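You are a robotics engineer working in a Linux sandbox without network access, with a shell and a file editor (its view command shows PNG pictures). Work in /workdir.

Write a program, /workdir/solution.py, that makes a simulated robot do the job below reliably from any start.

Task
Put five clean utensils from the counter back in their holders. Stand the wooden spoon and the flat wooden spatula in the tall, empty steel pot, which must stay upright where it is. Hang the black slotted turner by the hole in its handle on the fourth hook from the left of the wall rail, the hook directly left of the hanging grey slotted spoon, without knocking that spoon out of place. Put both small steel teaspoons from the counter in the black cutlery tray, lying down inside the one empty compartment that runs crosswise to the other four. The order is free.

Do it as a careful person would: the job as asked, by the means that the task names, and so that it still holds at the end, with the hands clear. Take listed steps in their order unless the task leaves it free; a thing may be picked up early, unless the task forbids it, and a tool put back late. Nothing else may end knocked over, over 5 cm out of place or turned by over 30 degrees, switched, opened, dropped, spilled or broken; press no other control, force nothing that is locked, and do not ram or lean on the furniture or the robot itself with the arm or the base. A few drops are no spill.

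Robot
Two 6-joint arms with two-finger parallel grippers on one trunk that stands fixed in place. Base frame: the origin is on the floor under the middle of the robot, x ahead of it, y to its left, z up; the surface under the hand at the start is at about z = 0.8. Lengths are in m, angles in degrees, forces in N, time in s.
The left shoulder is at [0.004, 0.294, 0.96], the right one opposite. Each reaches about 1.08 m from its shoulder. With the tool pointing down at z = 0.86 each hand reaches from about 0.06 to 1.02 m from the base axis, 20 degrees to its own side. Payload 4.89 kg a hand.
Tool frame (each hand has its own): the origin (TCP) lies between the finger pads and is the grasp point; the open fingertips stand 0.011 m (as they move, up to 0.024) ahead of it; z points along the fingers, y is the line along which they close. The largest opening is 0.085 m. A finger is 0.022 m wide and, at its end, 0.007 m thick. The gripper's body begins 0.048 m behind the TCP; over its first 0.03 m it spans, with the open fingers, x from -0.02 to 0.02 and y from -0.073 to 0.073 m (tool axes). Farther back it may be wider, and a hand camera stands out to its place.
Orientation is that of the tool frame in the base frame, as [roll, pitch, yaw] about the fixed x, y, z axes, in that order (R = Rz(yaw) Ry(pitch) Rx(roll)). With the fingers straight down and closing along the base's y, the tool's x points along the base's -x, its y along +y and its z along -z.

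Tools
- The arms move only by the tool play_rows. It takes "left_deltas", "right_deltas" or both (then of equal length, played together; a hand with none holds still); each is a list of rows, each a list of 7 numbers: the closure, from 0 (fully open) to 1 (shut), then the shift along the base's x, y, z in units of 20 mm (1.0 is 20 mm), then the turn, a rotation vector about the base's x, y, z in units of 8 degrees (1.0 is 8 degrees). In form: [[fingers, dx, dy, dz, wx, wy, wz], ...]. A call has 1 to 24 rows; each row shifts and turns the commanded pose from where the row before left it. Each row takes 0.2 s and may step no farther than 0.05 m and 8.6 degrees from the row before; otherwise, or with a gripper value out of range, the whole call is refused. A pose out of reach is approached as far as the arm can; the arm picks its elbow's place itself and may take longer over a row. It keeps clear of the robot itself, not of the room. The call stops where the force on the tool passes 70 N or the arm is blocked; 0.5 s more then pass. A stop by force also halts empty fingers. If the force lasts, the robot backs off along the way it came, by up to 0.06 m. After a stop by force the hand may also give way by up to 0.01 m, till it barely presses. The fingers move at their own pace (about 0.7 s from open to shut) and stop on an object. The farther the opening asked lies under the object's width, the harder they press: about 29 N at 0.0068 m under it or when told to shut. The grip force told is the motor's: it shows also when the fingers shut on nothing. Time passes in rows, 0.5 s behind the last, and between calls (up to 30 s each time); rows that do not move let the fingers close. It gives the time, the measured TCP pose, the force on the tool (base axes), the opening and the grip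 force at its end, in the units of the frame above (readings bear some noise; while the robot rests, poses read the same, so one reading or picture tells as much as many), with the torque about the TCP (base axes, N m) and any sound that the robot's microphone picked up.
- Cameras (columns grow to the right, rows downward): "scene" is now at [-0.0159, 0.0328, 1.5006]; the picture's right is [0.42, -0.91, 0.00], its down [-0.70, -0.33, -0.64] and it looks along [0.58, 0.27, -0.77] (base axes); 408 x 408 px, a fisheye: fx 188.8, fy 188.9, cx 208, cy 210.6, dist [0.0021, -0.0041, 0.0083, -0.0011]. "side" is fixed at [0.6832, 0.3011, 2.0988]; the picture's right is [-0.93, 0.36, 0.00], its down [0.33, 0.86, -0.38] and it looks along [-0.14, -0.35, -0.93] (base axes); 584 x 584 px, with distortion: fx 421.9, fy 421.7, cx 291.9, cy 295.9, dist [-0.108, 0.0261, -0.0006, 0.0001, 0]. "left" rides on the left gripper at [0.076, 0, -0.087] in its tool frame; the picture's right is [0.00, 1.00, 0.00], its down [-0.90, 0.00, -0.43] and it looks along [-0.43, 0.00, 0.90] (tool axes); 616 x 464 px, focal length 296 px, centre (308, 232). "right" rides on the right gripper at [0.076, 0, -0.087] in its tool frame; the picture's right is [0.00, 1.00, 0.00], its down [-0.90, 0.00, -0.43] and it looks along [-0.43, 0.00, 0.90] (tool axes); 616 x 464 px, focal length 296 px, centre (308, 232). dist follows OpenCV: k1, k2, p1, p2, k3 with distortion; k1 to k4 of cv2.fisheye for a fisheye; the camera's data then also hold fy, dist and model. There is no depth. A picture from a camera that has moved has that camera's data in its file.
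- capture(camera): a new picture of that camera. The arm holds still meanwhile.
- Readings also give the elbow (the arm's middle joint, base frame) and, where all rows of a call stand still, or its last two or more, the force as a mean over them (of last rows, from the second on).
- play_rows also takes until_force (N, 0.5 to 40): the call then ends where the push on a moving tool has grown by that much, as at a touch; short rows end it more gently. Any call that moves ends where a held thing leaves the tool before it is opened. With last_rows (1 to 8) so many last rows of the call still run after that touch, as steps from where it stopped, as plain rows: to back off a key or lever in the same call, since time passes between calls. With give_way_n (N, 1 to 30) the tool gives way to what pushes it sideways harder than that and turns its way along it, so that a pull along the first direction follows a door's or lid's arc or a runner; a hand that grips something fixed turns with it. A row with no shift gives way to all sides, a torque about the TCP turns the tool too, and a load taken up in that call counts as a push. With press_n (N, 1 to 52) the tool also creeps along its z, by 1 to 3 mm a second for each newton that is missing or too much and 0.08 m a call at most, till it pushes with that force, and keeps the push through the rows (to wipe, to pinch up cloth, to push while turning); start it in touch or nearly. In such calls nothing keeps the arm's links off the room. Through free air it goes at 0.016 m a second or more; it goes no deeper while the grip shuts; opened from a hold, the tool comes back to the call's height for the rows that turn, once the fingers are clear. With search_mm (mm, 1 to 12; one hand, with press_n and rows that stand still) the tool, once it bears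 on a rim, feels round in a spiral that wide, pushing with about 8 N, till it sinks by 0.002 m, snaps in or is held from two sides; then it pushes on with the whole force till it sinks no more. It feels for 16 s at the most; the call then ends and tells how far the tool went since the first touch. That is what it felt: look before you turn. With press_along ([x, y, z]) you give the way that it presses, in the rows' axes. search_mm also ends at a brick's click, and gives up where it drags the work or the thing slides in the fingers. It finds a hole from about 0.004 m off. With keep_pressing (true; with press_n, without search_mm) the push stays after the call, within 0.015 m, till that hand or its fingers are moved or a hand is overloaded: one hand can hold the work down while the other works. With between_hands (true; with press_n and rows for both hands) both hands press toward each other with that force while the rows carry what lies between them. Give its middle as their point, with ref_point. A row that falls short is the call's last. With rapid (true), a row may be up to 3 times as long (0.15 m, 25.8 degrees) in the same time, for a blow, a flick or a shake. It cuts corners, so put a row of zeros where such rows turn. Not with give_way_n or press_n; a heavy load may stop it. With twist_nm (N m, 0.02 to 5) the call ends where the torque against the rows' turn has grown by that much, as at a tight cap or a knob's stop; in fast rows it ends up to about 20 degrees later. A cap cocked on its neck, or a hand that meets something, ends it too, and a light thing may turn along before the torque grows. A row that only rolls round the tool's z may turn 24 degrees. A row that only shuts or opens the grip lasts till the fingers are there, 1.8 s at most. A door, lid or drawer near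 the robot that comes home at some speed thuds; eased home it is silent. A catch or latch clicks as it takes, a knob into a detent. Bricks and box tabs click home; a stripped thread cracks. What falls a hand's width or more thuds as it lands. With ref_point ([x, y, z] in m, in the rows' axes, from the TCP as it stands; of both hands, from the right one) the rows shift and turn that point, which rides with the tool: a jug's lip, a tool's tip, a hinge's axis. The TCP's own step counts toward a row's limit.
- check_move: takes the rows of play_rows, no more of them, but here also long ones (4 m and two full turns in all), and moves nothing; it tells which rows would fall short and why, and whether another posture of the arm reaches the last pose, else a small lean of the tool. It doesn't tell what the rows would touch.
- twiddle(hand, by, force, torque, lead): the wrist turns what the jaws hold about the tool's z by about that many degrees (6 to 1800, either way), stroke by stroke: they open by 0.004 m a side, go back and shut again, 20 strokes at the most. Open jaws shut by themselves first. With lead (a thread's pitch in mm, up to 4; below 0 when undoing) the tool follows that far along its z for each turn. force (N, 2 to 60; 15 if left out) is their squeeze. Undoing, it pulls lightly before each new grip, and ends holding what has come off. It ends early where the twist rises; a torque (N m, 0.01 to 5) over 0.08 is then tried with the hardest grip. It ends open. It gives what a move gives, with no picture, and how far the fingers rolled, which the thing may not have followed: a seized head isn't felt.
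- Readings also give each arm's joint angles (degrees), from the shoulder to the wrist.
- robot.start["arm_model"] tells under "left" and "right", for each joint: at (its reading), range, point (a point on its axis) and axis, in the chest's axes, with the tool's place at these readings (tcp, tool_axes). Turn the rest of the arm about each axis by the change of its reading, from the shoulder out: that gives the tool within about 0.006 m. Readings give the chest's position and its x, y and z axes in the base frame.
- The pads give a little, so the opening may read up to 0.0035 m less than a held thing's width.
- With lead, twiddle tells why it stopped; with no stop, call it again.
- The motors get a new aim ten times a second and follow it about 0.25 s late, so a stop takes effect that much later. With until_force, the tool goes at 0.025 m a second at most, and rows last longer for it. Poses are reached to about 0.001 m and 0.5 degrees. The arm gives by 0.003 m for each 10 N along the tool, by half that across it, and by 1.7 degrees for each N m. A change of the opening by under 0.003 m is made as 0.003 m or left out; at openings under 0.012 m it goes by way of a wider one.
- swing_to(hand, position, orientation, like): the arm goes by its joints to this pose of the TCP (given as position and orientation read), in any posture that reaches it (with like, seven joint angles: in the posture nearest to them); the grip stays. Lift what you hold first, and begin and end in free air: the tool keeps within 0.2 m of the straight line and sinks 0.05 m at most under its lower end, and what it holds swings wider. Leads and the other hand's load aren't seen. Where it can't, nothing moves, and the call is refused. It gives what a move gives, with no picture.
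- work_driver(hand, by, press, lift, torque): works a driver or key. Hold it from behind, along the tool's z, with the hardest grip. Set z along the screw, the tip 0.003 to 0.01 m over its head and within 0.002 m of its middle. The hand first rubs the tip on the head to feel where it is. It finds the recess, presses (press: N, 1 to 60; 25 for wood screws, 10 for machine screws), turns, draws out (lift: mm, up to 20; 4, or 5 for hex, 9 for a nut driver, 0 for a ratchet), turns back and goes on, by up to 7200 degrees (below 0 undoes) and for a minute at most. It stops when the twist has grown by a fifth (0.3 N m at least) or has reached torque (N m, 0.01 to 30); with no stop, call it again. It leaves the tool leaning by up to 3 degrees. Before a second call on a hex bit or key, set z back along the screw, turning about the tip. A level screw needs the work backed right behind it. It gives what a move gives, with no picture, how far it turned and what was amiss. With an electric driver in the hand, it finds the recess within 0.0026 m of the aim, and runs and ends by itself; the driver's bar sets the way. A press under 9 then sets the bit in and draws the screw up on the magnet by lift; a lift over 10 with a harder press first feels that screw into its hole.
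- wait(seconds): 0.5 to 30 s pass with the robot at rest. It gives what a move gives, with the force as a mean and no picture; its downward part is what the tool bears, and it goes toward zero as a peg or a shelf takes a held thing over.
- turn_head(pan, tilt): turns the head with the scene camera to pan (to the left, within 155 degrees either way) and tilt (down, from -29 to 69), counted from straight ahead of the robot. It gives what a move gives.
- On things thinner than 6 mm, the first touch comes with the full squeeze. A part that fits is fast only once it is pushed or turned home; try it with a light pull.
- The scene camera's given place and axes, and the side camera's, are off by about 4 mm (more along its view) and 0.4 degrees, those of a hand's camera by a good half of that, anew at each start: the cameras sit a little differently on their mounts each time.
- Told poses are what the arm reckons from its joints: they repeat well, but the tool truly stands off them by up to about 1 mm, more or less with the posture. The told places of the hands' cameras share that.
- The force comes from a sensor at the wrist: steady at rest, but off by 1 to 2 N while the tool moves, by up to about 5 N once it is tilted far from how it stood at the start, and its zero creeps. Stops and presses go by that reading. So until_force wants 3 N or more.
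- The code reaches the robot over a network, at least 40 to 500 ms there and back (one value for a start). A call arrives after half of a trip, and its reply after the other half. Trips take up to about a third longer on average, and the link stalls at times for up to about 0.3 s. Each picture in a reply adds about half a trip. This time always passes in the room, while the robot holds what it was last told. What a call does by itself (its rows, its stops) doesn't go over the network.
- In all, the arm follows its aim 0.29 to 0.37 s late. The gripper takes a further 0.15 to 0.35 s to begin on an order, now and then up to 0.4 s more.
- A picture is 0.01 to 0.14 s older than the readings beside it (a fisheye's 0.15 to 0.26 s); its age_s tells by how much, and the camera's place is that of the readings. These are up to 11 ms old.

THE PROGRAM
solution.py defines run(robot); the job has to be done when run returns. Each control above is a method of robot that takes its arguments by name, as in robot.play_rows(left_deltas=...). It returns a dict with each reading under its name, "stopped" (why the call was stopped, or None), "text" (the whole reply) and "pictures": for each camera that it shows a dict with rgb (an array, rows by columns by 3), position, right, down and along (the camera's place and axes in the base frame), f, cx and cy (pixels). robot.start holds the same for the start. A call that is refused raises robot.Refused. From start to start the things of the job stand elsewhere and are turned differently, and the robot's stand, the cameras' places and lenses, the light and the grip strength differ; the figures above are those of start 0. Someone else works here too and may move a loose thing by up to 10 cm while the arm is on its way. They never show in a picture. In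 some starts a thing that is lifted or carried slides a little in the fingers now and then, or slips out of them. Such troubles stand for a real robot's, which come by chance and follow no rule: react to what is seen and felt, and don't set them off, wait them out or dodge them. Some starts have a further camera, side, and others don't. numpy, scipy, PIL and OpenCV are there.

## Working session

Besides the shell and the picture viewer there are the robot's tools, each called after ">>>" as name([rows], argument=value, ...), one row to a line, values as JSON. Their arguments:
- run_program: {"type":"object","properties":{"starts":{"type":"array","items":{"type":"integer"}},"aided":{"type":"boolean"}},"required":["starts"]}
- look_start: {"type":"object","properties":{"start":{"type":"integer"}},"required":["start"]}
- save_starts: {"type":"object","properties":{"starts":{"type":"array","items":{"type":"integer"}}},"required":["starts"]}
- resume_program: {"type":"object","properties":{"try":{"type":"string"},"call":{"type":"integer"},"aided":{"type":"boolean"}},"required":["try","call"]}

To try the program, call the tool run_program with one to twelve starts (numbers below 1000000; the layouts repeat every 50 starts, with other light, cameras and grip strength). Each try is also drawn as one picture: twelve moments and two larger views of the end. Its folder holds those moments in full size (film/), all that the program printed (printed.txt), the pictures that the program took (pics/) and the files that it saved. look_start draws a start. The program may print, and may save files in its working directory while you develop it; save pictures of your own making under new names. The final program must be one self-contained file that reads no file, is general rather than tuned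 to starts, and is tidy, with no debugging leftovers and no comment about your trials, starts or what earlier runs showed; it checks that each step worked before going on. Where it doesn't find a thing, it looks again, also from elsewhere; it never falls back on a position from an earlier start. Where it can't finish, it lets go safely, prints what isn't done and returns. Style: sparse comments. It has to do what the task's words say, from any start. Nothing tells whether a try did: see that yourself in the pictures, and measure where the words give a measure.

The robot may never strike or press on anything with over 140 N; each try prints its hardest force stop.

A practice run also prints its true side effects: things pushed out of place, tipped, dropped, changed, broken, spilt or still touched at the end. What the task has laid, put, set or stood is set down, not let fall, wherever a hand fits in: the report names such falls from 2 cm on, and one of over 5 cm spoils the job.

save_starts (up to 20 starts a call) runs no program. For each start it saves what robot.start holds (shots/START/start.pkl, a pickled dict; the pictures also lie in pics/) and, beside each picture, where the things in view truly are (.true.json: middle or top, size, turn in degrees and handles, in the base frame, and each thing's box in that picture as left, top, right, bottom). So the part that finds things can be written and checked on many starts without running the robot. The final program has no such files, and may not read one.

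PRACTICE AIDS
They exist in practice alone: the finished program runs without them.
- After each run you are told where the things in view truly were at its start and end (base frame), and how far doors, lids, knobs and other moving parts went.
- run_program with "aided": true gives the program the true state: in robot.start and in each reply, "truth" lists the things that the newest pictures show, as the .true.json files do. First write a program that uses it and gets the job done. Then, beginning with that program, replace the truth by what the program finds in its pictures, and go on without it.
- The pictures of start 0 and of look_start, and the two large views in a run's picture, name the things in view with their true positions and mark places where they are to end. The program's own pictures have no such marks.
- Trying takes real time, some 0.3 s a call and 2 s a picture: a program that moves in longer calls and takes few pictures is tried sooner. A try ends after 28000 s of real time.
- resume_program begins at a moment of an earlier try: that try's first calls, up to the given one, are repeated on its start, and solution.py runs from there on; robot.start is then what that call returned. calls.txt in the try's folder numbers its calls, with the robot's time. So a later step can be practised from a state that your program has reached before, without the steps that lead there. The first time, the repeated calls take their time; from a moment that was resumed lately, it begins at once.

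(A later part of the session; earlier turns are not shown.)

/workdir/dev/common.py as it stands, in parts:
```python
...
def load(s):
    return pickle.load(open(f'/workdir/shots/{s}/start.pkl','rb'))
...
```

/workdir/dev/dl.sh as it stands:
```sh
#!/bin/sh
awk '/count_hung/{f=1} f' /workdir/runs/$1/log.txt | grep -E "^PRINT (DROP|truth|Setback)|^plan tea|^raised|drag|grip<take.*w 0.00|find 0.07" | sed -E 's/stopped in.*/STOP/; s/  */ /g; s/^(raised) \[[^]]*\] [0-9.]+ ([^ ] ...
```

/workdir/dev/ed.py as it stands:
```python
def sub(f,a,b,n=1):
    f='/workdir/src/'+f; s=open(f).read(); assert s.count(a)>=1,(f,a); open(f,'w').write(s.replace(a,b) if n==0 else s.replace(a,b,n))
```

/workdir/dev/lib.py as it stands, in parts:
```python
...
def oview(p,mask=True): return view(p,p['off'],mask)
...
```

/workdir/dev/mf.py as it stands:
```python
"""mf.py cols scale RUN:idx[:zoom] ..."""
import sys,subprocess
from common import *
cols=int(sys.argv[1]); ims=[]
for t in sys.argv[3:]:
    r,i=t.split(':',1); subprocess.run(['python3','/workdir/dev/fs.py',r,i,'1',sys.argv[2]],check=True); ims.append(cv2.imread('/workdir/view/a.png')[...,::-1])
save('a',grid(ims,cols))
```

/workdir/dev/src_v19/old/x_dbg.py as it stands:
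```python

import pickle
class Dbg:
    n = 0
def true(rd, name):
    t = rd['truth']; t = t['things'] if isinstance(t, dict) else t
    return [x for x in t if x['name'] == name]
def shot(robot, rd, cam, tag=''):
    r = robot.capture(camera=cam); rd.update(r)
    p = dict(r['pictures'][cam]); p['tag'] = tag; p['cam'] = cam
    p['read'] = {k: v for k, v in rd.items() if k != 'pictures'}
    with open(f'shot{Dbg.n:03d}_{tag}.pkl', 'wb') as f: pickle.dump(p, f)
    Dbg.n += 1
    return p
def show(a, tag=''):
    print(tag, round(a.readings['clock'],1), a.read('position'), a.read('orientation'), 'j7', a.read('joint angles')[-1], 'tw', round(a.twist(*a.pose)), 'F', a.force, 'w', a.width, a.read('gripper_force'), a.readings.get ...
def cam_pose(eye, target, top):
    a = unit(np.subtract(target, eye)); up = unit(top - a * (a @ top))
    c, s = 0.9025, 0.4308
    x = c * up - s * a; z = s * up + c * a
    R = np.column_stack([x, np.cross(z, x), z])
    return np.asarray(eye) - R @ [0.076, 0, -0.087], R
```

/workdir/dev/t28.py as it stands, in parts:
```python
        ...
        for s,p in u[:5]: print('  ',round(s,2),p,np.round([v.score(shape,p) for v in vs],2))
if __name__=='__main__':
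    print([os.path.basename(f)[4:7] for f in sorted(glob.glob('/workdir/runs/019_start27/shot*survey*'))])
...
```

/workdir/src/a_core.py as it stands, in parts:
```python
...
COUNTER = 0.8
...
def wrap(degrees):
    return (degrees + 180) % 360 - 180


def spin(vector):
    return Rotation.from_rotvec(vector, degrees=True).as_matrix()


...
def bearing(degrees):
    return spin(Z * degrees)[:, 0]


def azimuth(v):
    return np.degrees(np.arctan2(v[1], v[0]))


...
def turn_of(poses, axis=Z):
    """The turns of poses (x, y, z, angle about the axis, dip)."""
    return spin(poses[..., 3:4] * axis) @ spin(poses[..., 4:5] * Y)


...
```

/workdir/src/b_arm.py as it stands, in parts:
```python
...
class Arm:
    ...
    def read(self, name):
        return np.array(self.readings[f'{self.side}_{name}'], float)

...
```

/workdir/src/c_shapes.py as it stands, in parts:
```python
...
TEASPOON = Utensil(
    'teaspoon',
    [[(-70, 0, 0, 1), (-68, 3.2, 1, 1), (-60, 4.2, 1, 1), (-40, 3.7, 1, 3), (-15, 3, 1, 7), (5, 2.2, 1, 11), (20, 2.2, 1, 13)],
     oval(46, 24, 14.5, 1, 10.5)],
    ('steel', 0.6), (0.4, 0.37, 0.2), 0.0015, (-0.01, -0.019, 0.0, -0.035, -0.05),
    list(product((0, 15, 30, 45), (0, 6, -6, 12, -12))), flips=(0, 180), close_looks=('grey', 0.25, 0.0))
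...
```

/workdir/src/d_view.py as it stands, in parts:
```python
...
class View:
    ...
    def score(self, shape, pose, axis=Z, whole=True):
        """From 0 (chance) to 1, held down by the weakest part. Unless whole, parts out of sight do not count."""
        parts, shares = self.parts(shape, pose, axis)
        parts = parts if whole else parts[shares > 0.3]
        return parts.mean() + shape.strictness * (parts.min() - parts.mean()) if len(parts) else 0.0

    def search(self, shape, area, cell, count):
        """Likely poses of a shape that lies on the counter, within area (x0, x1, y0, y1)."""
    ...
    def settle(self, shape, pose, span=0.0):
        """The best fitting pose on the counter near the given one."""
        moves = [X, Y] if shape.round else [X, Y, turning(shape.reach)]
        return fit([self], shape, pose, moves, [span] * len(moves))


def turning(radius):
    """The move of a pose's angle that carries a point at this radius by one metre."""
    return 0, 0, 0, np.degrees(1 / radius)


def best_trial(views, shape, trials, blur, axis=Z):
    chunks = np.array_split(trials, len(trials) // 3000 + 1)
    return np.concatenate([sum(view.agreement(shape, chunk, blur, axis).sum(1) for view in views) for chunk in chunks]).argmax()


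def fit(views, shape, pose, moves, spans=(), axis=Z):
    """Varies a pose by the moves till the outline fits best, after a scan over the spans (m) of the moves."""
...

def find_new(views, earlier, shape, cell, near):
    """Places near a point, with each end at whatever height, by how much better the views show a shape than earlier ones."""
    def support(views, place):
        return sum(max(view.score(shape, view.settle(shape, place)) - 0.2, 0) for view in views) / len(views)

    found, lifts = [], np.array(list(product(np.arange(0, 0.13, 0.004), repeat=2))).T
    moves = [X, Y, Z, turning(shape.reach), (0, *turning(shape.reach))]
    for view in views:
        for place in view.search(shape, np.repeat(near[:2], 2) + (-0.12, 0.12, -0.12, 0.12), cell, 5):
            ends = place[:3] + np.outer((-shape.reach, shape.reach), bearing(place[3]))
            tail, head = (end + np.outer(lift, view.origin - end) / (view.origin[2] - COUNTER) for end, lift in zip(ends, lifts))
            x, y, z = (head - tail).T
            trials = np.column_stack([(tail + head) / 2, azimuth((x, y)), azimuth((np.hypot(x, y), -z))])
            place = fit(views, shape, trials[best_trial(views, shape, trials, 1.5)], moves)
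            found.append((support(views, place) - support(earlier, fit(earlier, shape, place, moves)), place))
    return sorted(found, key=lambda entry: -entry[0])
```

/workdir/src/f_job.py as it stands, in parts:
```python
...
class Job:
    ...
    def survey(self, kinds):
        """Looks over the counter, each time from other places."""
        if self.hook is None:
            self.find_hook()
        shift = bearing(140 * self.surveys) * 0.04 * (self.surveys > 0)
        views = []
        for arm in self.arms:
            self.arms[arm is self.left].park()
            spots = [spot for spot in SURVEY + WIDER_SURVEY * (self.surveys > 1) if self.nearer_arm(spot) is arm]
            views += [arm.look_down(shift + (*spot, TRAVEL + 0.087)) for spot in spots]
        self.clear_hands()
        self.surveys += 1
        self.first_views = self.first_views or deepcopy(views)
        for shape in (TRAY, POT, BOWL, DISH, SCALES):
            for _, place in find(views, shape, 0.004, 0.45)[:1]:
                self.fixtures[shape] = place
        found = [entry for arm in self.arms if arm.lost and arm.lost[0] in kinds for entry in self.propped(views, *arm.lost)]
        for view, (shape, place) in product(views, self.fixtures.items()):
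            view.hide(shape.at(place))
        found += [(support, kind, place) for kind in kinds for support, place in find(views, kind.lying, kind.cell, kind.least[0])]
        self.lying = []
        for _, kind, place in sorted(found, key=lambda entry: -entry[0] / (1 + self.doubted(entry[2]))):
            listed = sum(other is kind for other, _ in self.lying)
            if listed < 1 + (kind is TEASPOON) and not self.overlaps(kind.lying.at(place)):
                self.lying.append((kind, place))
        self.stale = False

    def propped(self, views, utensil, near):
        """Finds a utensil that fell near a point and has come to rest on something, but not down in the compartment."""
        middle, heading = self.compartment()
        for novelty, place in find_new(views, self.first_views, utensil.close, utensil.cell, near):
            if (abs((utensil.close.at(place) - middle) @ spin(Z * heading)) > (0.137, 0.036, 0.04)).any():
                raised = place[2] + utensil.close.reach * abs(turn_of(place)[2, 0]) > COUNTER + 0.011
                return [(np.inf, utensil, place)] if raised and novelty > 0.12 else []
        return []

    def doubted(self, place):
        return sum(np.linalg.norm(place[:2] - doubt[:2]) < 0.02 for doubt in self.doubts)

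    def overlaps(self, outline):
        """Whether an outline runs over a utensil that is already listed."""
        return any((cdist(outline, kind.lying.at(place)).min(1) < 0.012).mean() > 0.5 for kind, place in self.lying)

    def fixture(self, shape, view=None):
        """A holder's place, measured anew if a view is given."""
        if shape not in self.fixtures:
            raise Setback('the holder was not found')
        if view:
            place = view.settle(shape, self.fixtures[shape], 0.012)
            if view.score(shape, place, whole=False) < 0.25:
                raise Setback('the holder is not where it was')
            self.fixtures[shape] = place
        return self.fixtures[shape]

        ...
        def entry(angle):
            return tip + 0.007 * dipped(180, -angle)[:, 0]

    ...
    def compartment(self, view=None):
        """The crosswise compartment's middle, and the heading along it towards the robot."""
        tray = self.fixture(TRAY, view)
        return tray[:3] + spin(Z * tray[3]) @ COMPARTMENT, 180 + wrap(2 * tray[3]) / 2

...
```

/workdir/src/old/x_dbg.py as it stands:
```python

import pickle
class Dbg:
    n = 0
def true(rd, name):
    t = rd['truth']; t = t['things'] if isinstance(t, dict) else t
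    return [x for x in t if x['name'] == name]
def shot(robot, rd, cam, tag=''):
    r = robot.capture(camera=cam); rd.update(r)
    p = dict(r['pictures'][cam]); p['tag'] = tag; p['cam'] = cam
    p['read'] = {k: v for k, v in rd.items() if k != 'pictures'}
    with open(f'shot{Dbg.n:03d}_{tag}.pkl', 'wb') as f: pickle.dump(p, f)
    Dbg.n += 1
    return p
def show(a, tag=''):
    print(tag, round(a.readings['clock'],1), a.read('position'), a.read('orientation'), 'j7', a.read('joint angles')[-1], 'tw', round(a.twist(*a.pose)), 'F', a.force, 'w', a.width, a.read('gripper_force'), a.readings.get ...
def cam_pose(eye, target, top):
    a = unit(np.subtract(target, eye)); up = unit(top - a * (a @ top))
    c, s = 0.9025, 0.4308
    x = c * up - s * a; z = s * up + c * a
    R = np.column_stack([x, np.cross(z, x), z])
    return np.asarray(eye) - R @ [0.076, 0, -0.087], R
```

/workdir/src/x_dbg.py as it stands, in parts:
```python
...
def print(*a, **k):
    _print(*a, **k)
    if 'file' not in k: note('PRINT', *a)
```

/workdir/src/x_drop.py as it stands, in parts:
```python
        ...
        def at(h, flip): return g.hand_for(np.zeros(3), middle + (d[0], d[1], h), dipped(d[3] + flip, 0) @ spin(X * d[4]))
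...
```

```bash
cd /workdir; grep -E "^plan tea|confirm|^shot.*take|PRINT Setback|feel<take.*stopped" runs/021_start26/log.txt | tail -42 | sed -E 's/stopped in.*/STOP/; s/  */ /g; s/score confirm<take//; s/plan teaspoon/P/; s/PRINT Setback: //; s/take (left|right)//' | cut -c1-80 | paste -sd' ' | fold -w 220
```

```text
P [0.45 0.0426 0.8 5.4619 0. ] left (0, -0.01, (0, 0)) 7.3 shot 102    0.35 [0.4515 0.0423 0.8 3.2002 0. ] the teaspoon is not where it was P [ 0.5362 0.58 0.8 268.5995 0. ] left (0, -0.01, (0, 0)) 7.7 shot 112    0.19 [
 0.5246 0.5628 0.8 275.2327 0. ] the teaspoon is not where it was P [0.451 0.0434 0.8 4.8711 0. ] left (0, -0.01, (0, 0)) 7.3 shot 122    0.32 [0.4553 0.0422 0.8 6.2006 0. ] the teaspoon is not where it was P [ 0.806 -0.
4064 0.8 359.2949 0. ] right (180, -0.01, (0, 0)) 7.1 shot 132    0.32 [ 0.8172 -0.4016 0.8 361.0129 0. ] the teaspoon is not where it was P [ 0.5411 0.484 0.8 90.439 0. ] left (0, -0.01, (0, 0)) 7.4 shot 142    0.38 [ 0
.5351 0.4818 0.8 80.3675 0. ] P [ 0.5351 0.4818 0.8 80.3675 0. ] left (0, -0.01, (0, 0)) 7.4 1255 l feel<take [0.5343 0.4725 0.9272] err [ 0.9 0.5 43.3] F [-0.7 0. 1.4] w 0. something is in the way at the teaspoon P [ 0.
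1794 -0.1278 0.8 271.2093 0. ] right (0, -0.019, (0, 0)) 7.3 shot 152    0.25 [ 0.1858 -0.1155 0.8 269.8039 0. ] the teaspoon is not where it was P [ 0.532 0.4901 0.8 87.7561 0. ] left (0, -0.019, (0, 0)) 7.0 shot 162   
 0.38 [ 0.5391 0.478 0.8 80.725 0. ] P [ 0.5391 0.478 0.8 80.725 0. ] left (0, -0.019, (0, 0)) 7.0 1413 l feel<take [0.5364 0.4602 0.9274] err [ 0.4 1. 43.5] F [ 0.2 -0.5 1.4] w 0 something is in the way at the teaspoon 
P [ 0.5476 0.4871 0.8 91.5658 0. ] left (0, 0.0, (0, 0)) 6.9 shot 172    0.45 [ 0.5547 0.4789 0.8 78.7685 0. ] P [ 0.5547 0.4789 0.8 78.7685 0. ] left (0, 0.0, (0, 0)) 6.9 1496 l feel<take [0.555 0.479 0.9282] err [ 0.3 
0.1 44.3] F [ 0.1 -1.3 0.4] w 0. something is in the way at the teaspoon P [ 0.6095 -0.4081 0.8 183.5582 0. ] right (0, -0.01, (15, 0)) 5.7 shot 182    0.32 [ 0.6195 -0.4021 0.8 178.6388 0. ] the teaspoon is not where it
 was
```

```bash
cd /workdir; python dev/mf.py 3 0.7 021_start26:102:3 021_start26:122:3 021_start26:172:2
```

```text
(no output)
```

View /workdir/view/a.png

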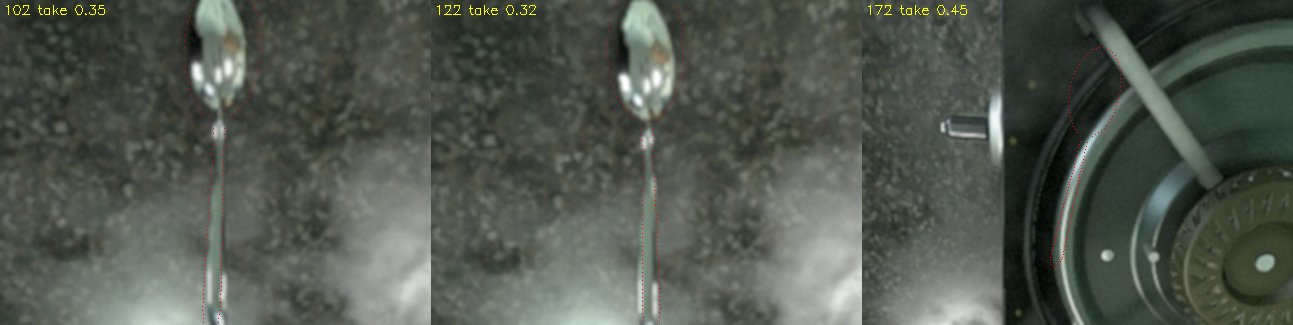

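```bash
cd /workdir/dev; cat > t29.py <<'E'
from lib import *
from multiprocessing import Pool
def surveys(run):
    out=[];cur=[]
    for f in sorted(glob.glob(f'/workdir/runs/{run}/shot*.pkl')):
        if 'survey' in f: cur.append(f)
        elif cur: out.append(cur); cur=[]
    return out
def cands(views,earlier,shape,cell,near,n):
    found, lifts = [], np.array(list(product(np.arange(0, 0.13, 0.004), repeat=2))).T
    moves = [X, Y, Z, turning(shape.reach), (0, *turning(shape.reach))]
    for view in views:
        for rank,place in enumerate(view.search(shape, np.repeat(near[:2], 2) + (-0.12, 0.12, -0.12, 0.12), cell, n)):
            ends = place[:3] + np.outer((-shape.reach, shape.reach), bearing(place[3]))
            tail, head = (end + np.outer(lift, view.origin - end) / (view.origin[2] - COUNTER) for end, lift in zip(ends, lifts))
            x, y, z = (head - tail).T
            trials = np.column_stack([(tail + head) / 2, azimuth((x, y)), azimuth((np.hypot(x, y), -z))])
            place = fit(views, shape, trials[best_trial(views, shape, trials, 1.5)], moves)
            old=fit(earlier, shape, place, moves)
            found.append((rank,place,[v.score(shape,v.settle(shape,place)) for v in views],[v.score(shape,v.settle(shape,old)) for v in earlier]))
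    return found
def one(a):
    run,k,first,fs,ts,near=a
    ld=lambda fs:[oview(pickle.load(open(f,'rb'))) for f in fs]
    r=cands(ld(fs),ld(first),TEASPOON.close,TEASPOON.cell,near,9)
    pickle.dump((ts,r),open(f'/workdir/dev/tmp/t29_{run}_{k:02d}.pkl','wb'))
if __name__=='__main__':
    os.makedirs('tmp',exist_ok=True); jobs=[]
    for run,ks in (('020_start26',[1,2]),('020_start30',[1,2,4,5]),('021_start30',[4,5,6,7,8,9,10,11,12]),('021_start26',[7,8])):
        S=surveys(run)
        for k in ks:
            if k>=len(S): continue
            fs=S[k][:8]; ts={}
            for f in fs:
                for t in pickle.load(open(f,'rb'))['truth'] or []:
                    if t['name']=='teaspoon': ts[tuple(np.round(t['centre'],2))]=t
            ts=list(ts.values()); up=[t for t in ts if t['centre'][2]>.83]
            near=np.array(up[0]['centre']) if up else np.array([.48,-.09-.05*('26' in run),0])
            jobs.append((run,k,S[0],fs,ts,near+[.02,.01,0]))
    with Pool(2) as P: P.map(one,jobs,1)
E
OMP_NUM_THREADS=1 timeout 570 python t29.py; cat > t30.py <<'E'
from lib import *
def top(s,k): return np.mean(sorted(s)[-k:])
for f in sorted(glob.glob('tmp/t29_*.pkl')):
    ts,r=pickle.load(open(f,'rb')); up=[t for t in ts if t['centre'][2]>.83]
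    line=f[8:-4]
    for name,nov in (('all',lambda a,b:np.maximum(np.array(a)-.2,0).mean()-np.maximum(np.array(b)-.2,0).mean()),('top3',lambda a,b:top(a,3)-top(b,3))):
        rows=sorted([(nov(a,b),rank,p) for rank,p,a,b in r],key=lambda x:-x[0]); kept=[]
        for n,rank,p in rows:
            o=TEASPOON.close.at(p)
            if not any((cdist(o[:,:2],TEASPOON.close.at(q)[:,:2]).min(1)<.012).mean()>.5 for _,_,q in kept): kept.append((n,rank,p))
        ist=lambda p,t:np.linalg.norm(p[:3]-t['centre'])<.016 and abs(wrap(p[3]-t['yaw']))<15
        tr=[next((f'{n:.2f}(r{min(rk for rk,q,_,_ in r if ist(q,t))})' for n,rank,p in kept if ist(p,t)),'MISS') for t in up]
        fa=[n for n,rank,p in kept if not any(ist(p,t) for t in ts) and p[2]+.07*abs(np.sin(np.radians(p[4])))>.822]
        line+=f' | {name} {tr} false {max(fa,default=0):.2f}'
    print(line)
E
python t30.py
```

```text
020_start26_01 | all ['0.31(r0)'] false 0.07 | top3 ['0.49(r0)'] false 0.08
020_start26_02 | all [] false 0.07 | top3 [] false 0.15
020_start30_01 | all ['0.32(r0)'] false 0.07 | top3 ['0.41(r0)'] false 0.09
020_start30_02 | all ['0.13(r0)'] false 0.02 | top3 ['0.43(r0)'] false 0.07
020_start30_04 | all [] false 0.05 | top3 [] false 0.14
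020_start30_05 | all [] false 0.00 | top3 [] false 0.06
021_start26_07 | all [] false 0.06 | top3 [] false 0.13
021_start26_08 | all [] false 0.02 | top3 [] false 0.06
021_start30_04 | all ['0.26(r1)'] false 0.07 | top3 ['0.40(r1)'] false 0.10
021_start30_05 | all ['0.24(r2)', '0.23(r0)'] false 0.04 | top3 ['0.42(r2)', '0.60(r0)'] false 0.10
021_start30_06 | all ['0.22(r1)', '0.29(r0)'] false 0.05 | top3 ['0.36(r1)', '0.56(r0)'] false 0.09
021_start30_07 | all ['0.27(r0)'] false 0.03 | top3 ['0.40(r0)'] false 0.05
021_start30_08 | all ['MISS'] false 0.10 | top3 ['MISS'] false 0.20
021_start30_09 | all ['0.18(r1)'] false 0.10 | top3 ['0.32(r1)'] false 0.21
021_start30_10 | all [] false 0.02 | top3 [] false 0.07
021_start30_11 | all [] false 0.03 | top3 [] false 0.06
```

```bash
cd /workdir/dev; python - <<'E'
from ed import sub
sub('d_view.py','''        return sum(max(view.score(shape, view.settle(shape, place)) - 0.2, 0) for view in views) / len(views)
''','''        return np.mean(sorted(view.score(shape, view.settle(shape, place)) for view in views)[-3:])
''')
sub('d_view.py',"(-0.12, 0.12, -0.12, 0.12), cell, 5):","(-0.12, 0.12, -0.12, 0.12), cell, 4):")
sub('d_view.py','''def find_new(''','''def overlaps(outline, others):
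    return any((cdist(outline[:, :2], other[:, :2]).min(1) < 0.012).mean() > 0.5 for other in others)


def find_new(''')
sub('f_job.py','''        found = [entry for arm in self.arms if arm.lost and arm.lost[0] in kinds for entry in self.propped(views, *arm.lost)]
''','''        falls = [arm.lost for arm in self.arms if arm.lost and arm.lost[0] in kinds]
        found = [(9, kind, place) for kind, near in falls for place in self.propped(views, kind, near)]
''')
sub('f_job.py','''        for _, kind, place in sorted(found, key=lambda entry: -entry[0] / (1 + self.doubted(entry[2]))):
            listed = sum(other is kind for other, _ in self.lying)
            if listed < 1 + (kind is TEASPOON) and not self.overlaps(kind.lying.at(place)):
                self.lying.append((kind, place))
''','''        for support, kind, place in sorted(found, key=lambda entry: -entry[0] / (1 + self.doubted(entry[2]))):
            missing = sum(other is kind for other, _ in self.lying) < 1 + (kind is TEASPOON)
            if missing and support > 1 and not overlaps(kind.lying.at(place), (other.lying.at(there) for other, there in self.lying)):
                self.lying.append((kind, place))
''')
s=open('../src/f_job.py').read()
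a=s.index('    def propped(self'); b=s.index('    def doubted(')
s=s[:a]+'''    def propped(self, views, utensil, near):
        """Places where a utensil that fell near a point leans on something, rather than lying flat or in the compartment."""
        middle, heading = self.compartment()
        outlines = []
        for novelty, place in find_new(views, self.first_views, utensil.close, utensil.cell, near):
            outline = utensil.close.at(place)
            if novelty > 0.26 and not overlaps(outline, outlines):
                outlines.append(outline)
                stowed = (abs((outline - middle) @ spin(Z * heading)) < (0.137, 0.036, 0.04)).all()
                if not stowed and place[2] + utensil.close.reach * abs(turn_of(place)[2, 0]) > COUNTER + 0.022:
                    yield place

'''+s[b:]
a=s.index('    def overlaps(self'); b=s.index('    def fixture(')
s=s[:a]+s[b:]
open('../src/f_job.py','w').write(s)
sub('c_shapes.py',"(0.4, 0.37, 0.2)","(0.38, 0.28, 0.15)")
E
cat > t31.py <<'E'
from lib import *
import t29
for run,ks in (('021_start26',range(3,18)),):
    S=t29.surveys(run)
    for k in ks:
        if k<len(S):
            vs=[oview(pickle.load(open(f,'rb'))) for f in S[k][:8]]
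            pl=fit(vs,TEASPOON.lying,(0.451,0.043,0.8,6),[X,Y,turning(.07)])
            print(k,np.round([v.score(TEASPOON.lying,v.settle(TEASPOON.lying,pl)) for v in vs],2),np.round([v.score(TEASPOON.close,v.settle(TEASPOON.close,pl)) for v in vs],2))
E
python t31.py | head -8; grep "^find 0.07" ../runs/021_start26/log.txt | tail -9 | cut -c1-120
```

```text
3 [ 0.53  0.44 -0.07  0.    0.62 -0.07  0.51  0.43] [0.58 0.47 0.2  0.   0.53 0.14 0.52 0.49]
4 [0.77 0.38 0.27 0.39 0.28 0.3  0.48 0.  ] [0.68 0.48 0.32 0.5  0.41 0.34 0.46 0.  ]
5 [0.73 0.33 0.1  0.33 0.25 0.03 0.38 0.  ] [0.6  0.42 0.26 0.47 0.35 0.24 0.4  0.  ]
6 [0.66 0.41 0.13 0.14 0.26 0.28 0.65 0.18] [0.61 0.52 0.33 0.2  0.38 0.38 0.51 0.26]
7 [0.77 0.32 0.36 0.43 0.26 0.13 0.34 0.  ] [0.64 0.45 0.39 0.5  0.39 0.32 0.4  0.  ]
8 [ 0.63  0.36  0.1   0.08  0.26 -0.01  0.47  0.15] [0.58 0.44 0.24 0.25 0.39 0.21 0.46 0.39]
9 [0.72 0.44 0.21 0.37 0.34 0.33 0.51 0.18] [0.65 0.52 0.31 0.44 0.42 0.38 0.47 0.36]
10 [0.74 0.34 0.1  0.38 0.24 0.06 0.24 0.  ] [0.61 0.43 0.22 0.49 0.38 0.21 0.36 0.  ]
find 0.07 5.9 1.21@(0.451,0.044,5) 0.94@(0.536,0.580,269) 0.86@(0.534,0.488,88) 0.83@(0.555,0.752,89) 0.62@(0.568,0.503,
find 0.07 6.9 1.67@(0.451,0.043,5) 0.76@(0.546,0.585,260) 0.65@(0.178,-0.083,272) 0.63@(0.178,-0.061,272)
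find 0.07 6.9 1.36@(0.451,0.043,5) 0.91@(0.806,-0.406,359) 0.88@(0.533,0.496,88) 0.84@(0.535,0.572,266) 0.77@(0.555,0.76
find 0.07 6.2 1.35@(0.451,0.044,5) 0.88@(0.541,0.578,262) 0.83@(0.541,0.484,90) 0.77@(0.182,0.439,271) 0.70@(0.182,0.493
find 0.07 7.3 1.51@(0.451,0.043,5) 0.73@(0.179,-0.128,271) 0.73@(0.544,0.497,91) 0.64@(0.190,0.369,272) 0.62@(0.190,0.04
find 0.07 7.5 1.31@(0.452,0.044,5) 1.01@(0.535,0.580,267) 0.88@(0.532,0.490,88) 0.81@(0.555,0.755,88) 0.66@(0.547,0.556,
find 0.07 7.4 1.79@(0.449,0.044,6) 0.81@(0.546,0.581,260) 0.80@(0.548,0.487,92) 0.62@(0.178,-0.067,272)
find 0.07 7.4 1.27@(0.451,0.043,5) 0.89@(0.537,0.575,267) 0.85@(0.610,-0.408,184) 0.85@(0.866,-0.408,359) 0.78@(0.535,0.
find 0.07 7.3 1.31@(0.450,0.041,4) 1.07@(0.539,0.564,268) 0.73@(0.559,0.753,90) 0.59@(0.197,-0.098,91) 0.53@(0.557,0.413
```

```bash
cd /workdir; ls; wc -l src/*; cat dev/build.sh; ls runs | tail -5
```

```text
dev
pics
runs
shots
solution.py
src
start0
view
     83 src/a_core.py
    127 src/b_arm.py
    132 src/c_shapes.py
    187 src/d_view.py
     71 src/e_grasp.py
    434 src/f_job.py
      0 src/old
     74 src/x_dbg.py
     29 src/x_drop.py
   1137 total
#!/bin/sh
cd /workdir/src; if [ "$1" = dev ]; then cat [a-f]_*.py x_dbg.py $2 > ../solution.py; else cat [a-f]_*.py > ../solution.py; fi
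python3 -c "exec(open('/workdir/solution.py').read())" && wc -l ../solution.py
019_start30
020_start26
020_start30
021_start26
021_start30wc: src/old: Is a directory
```

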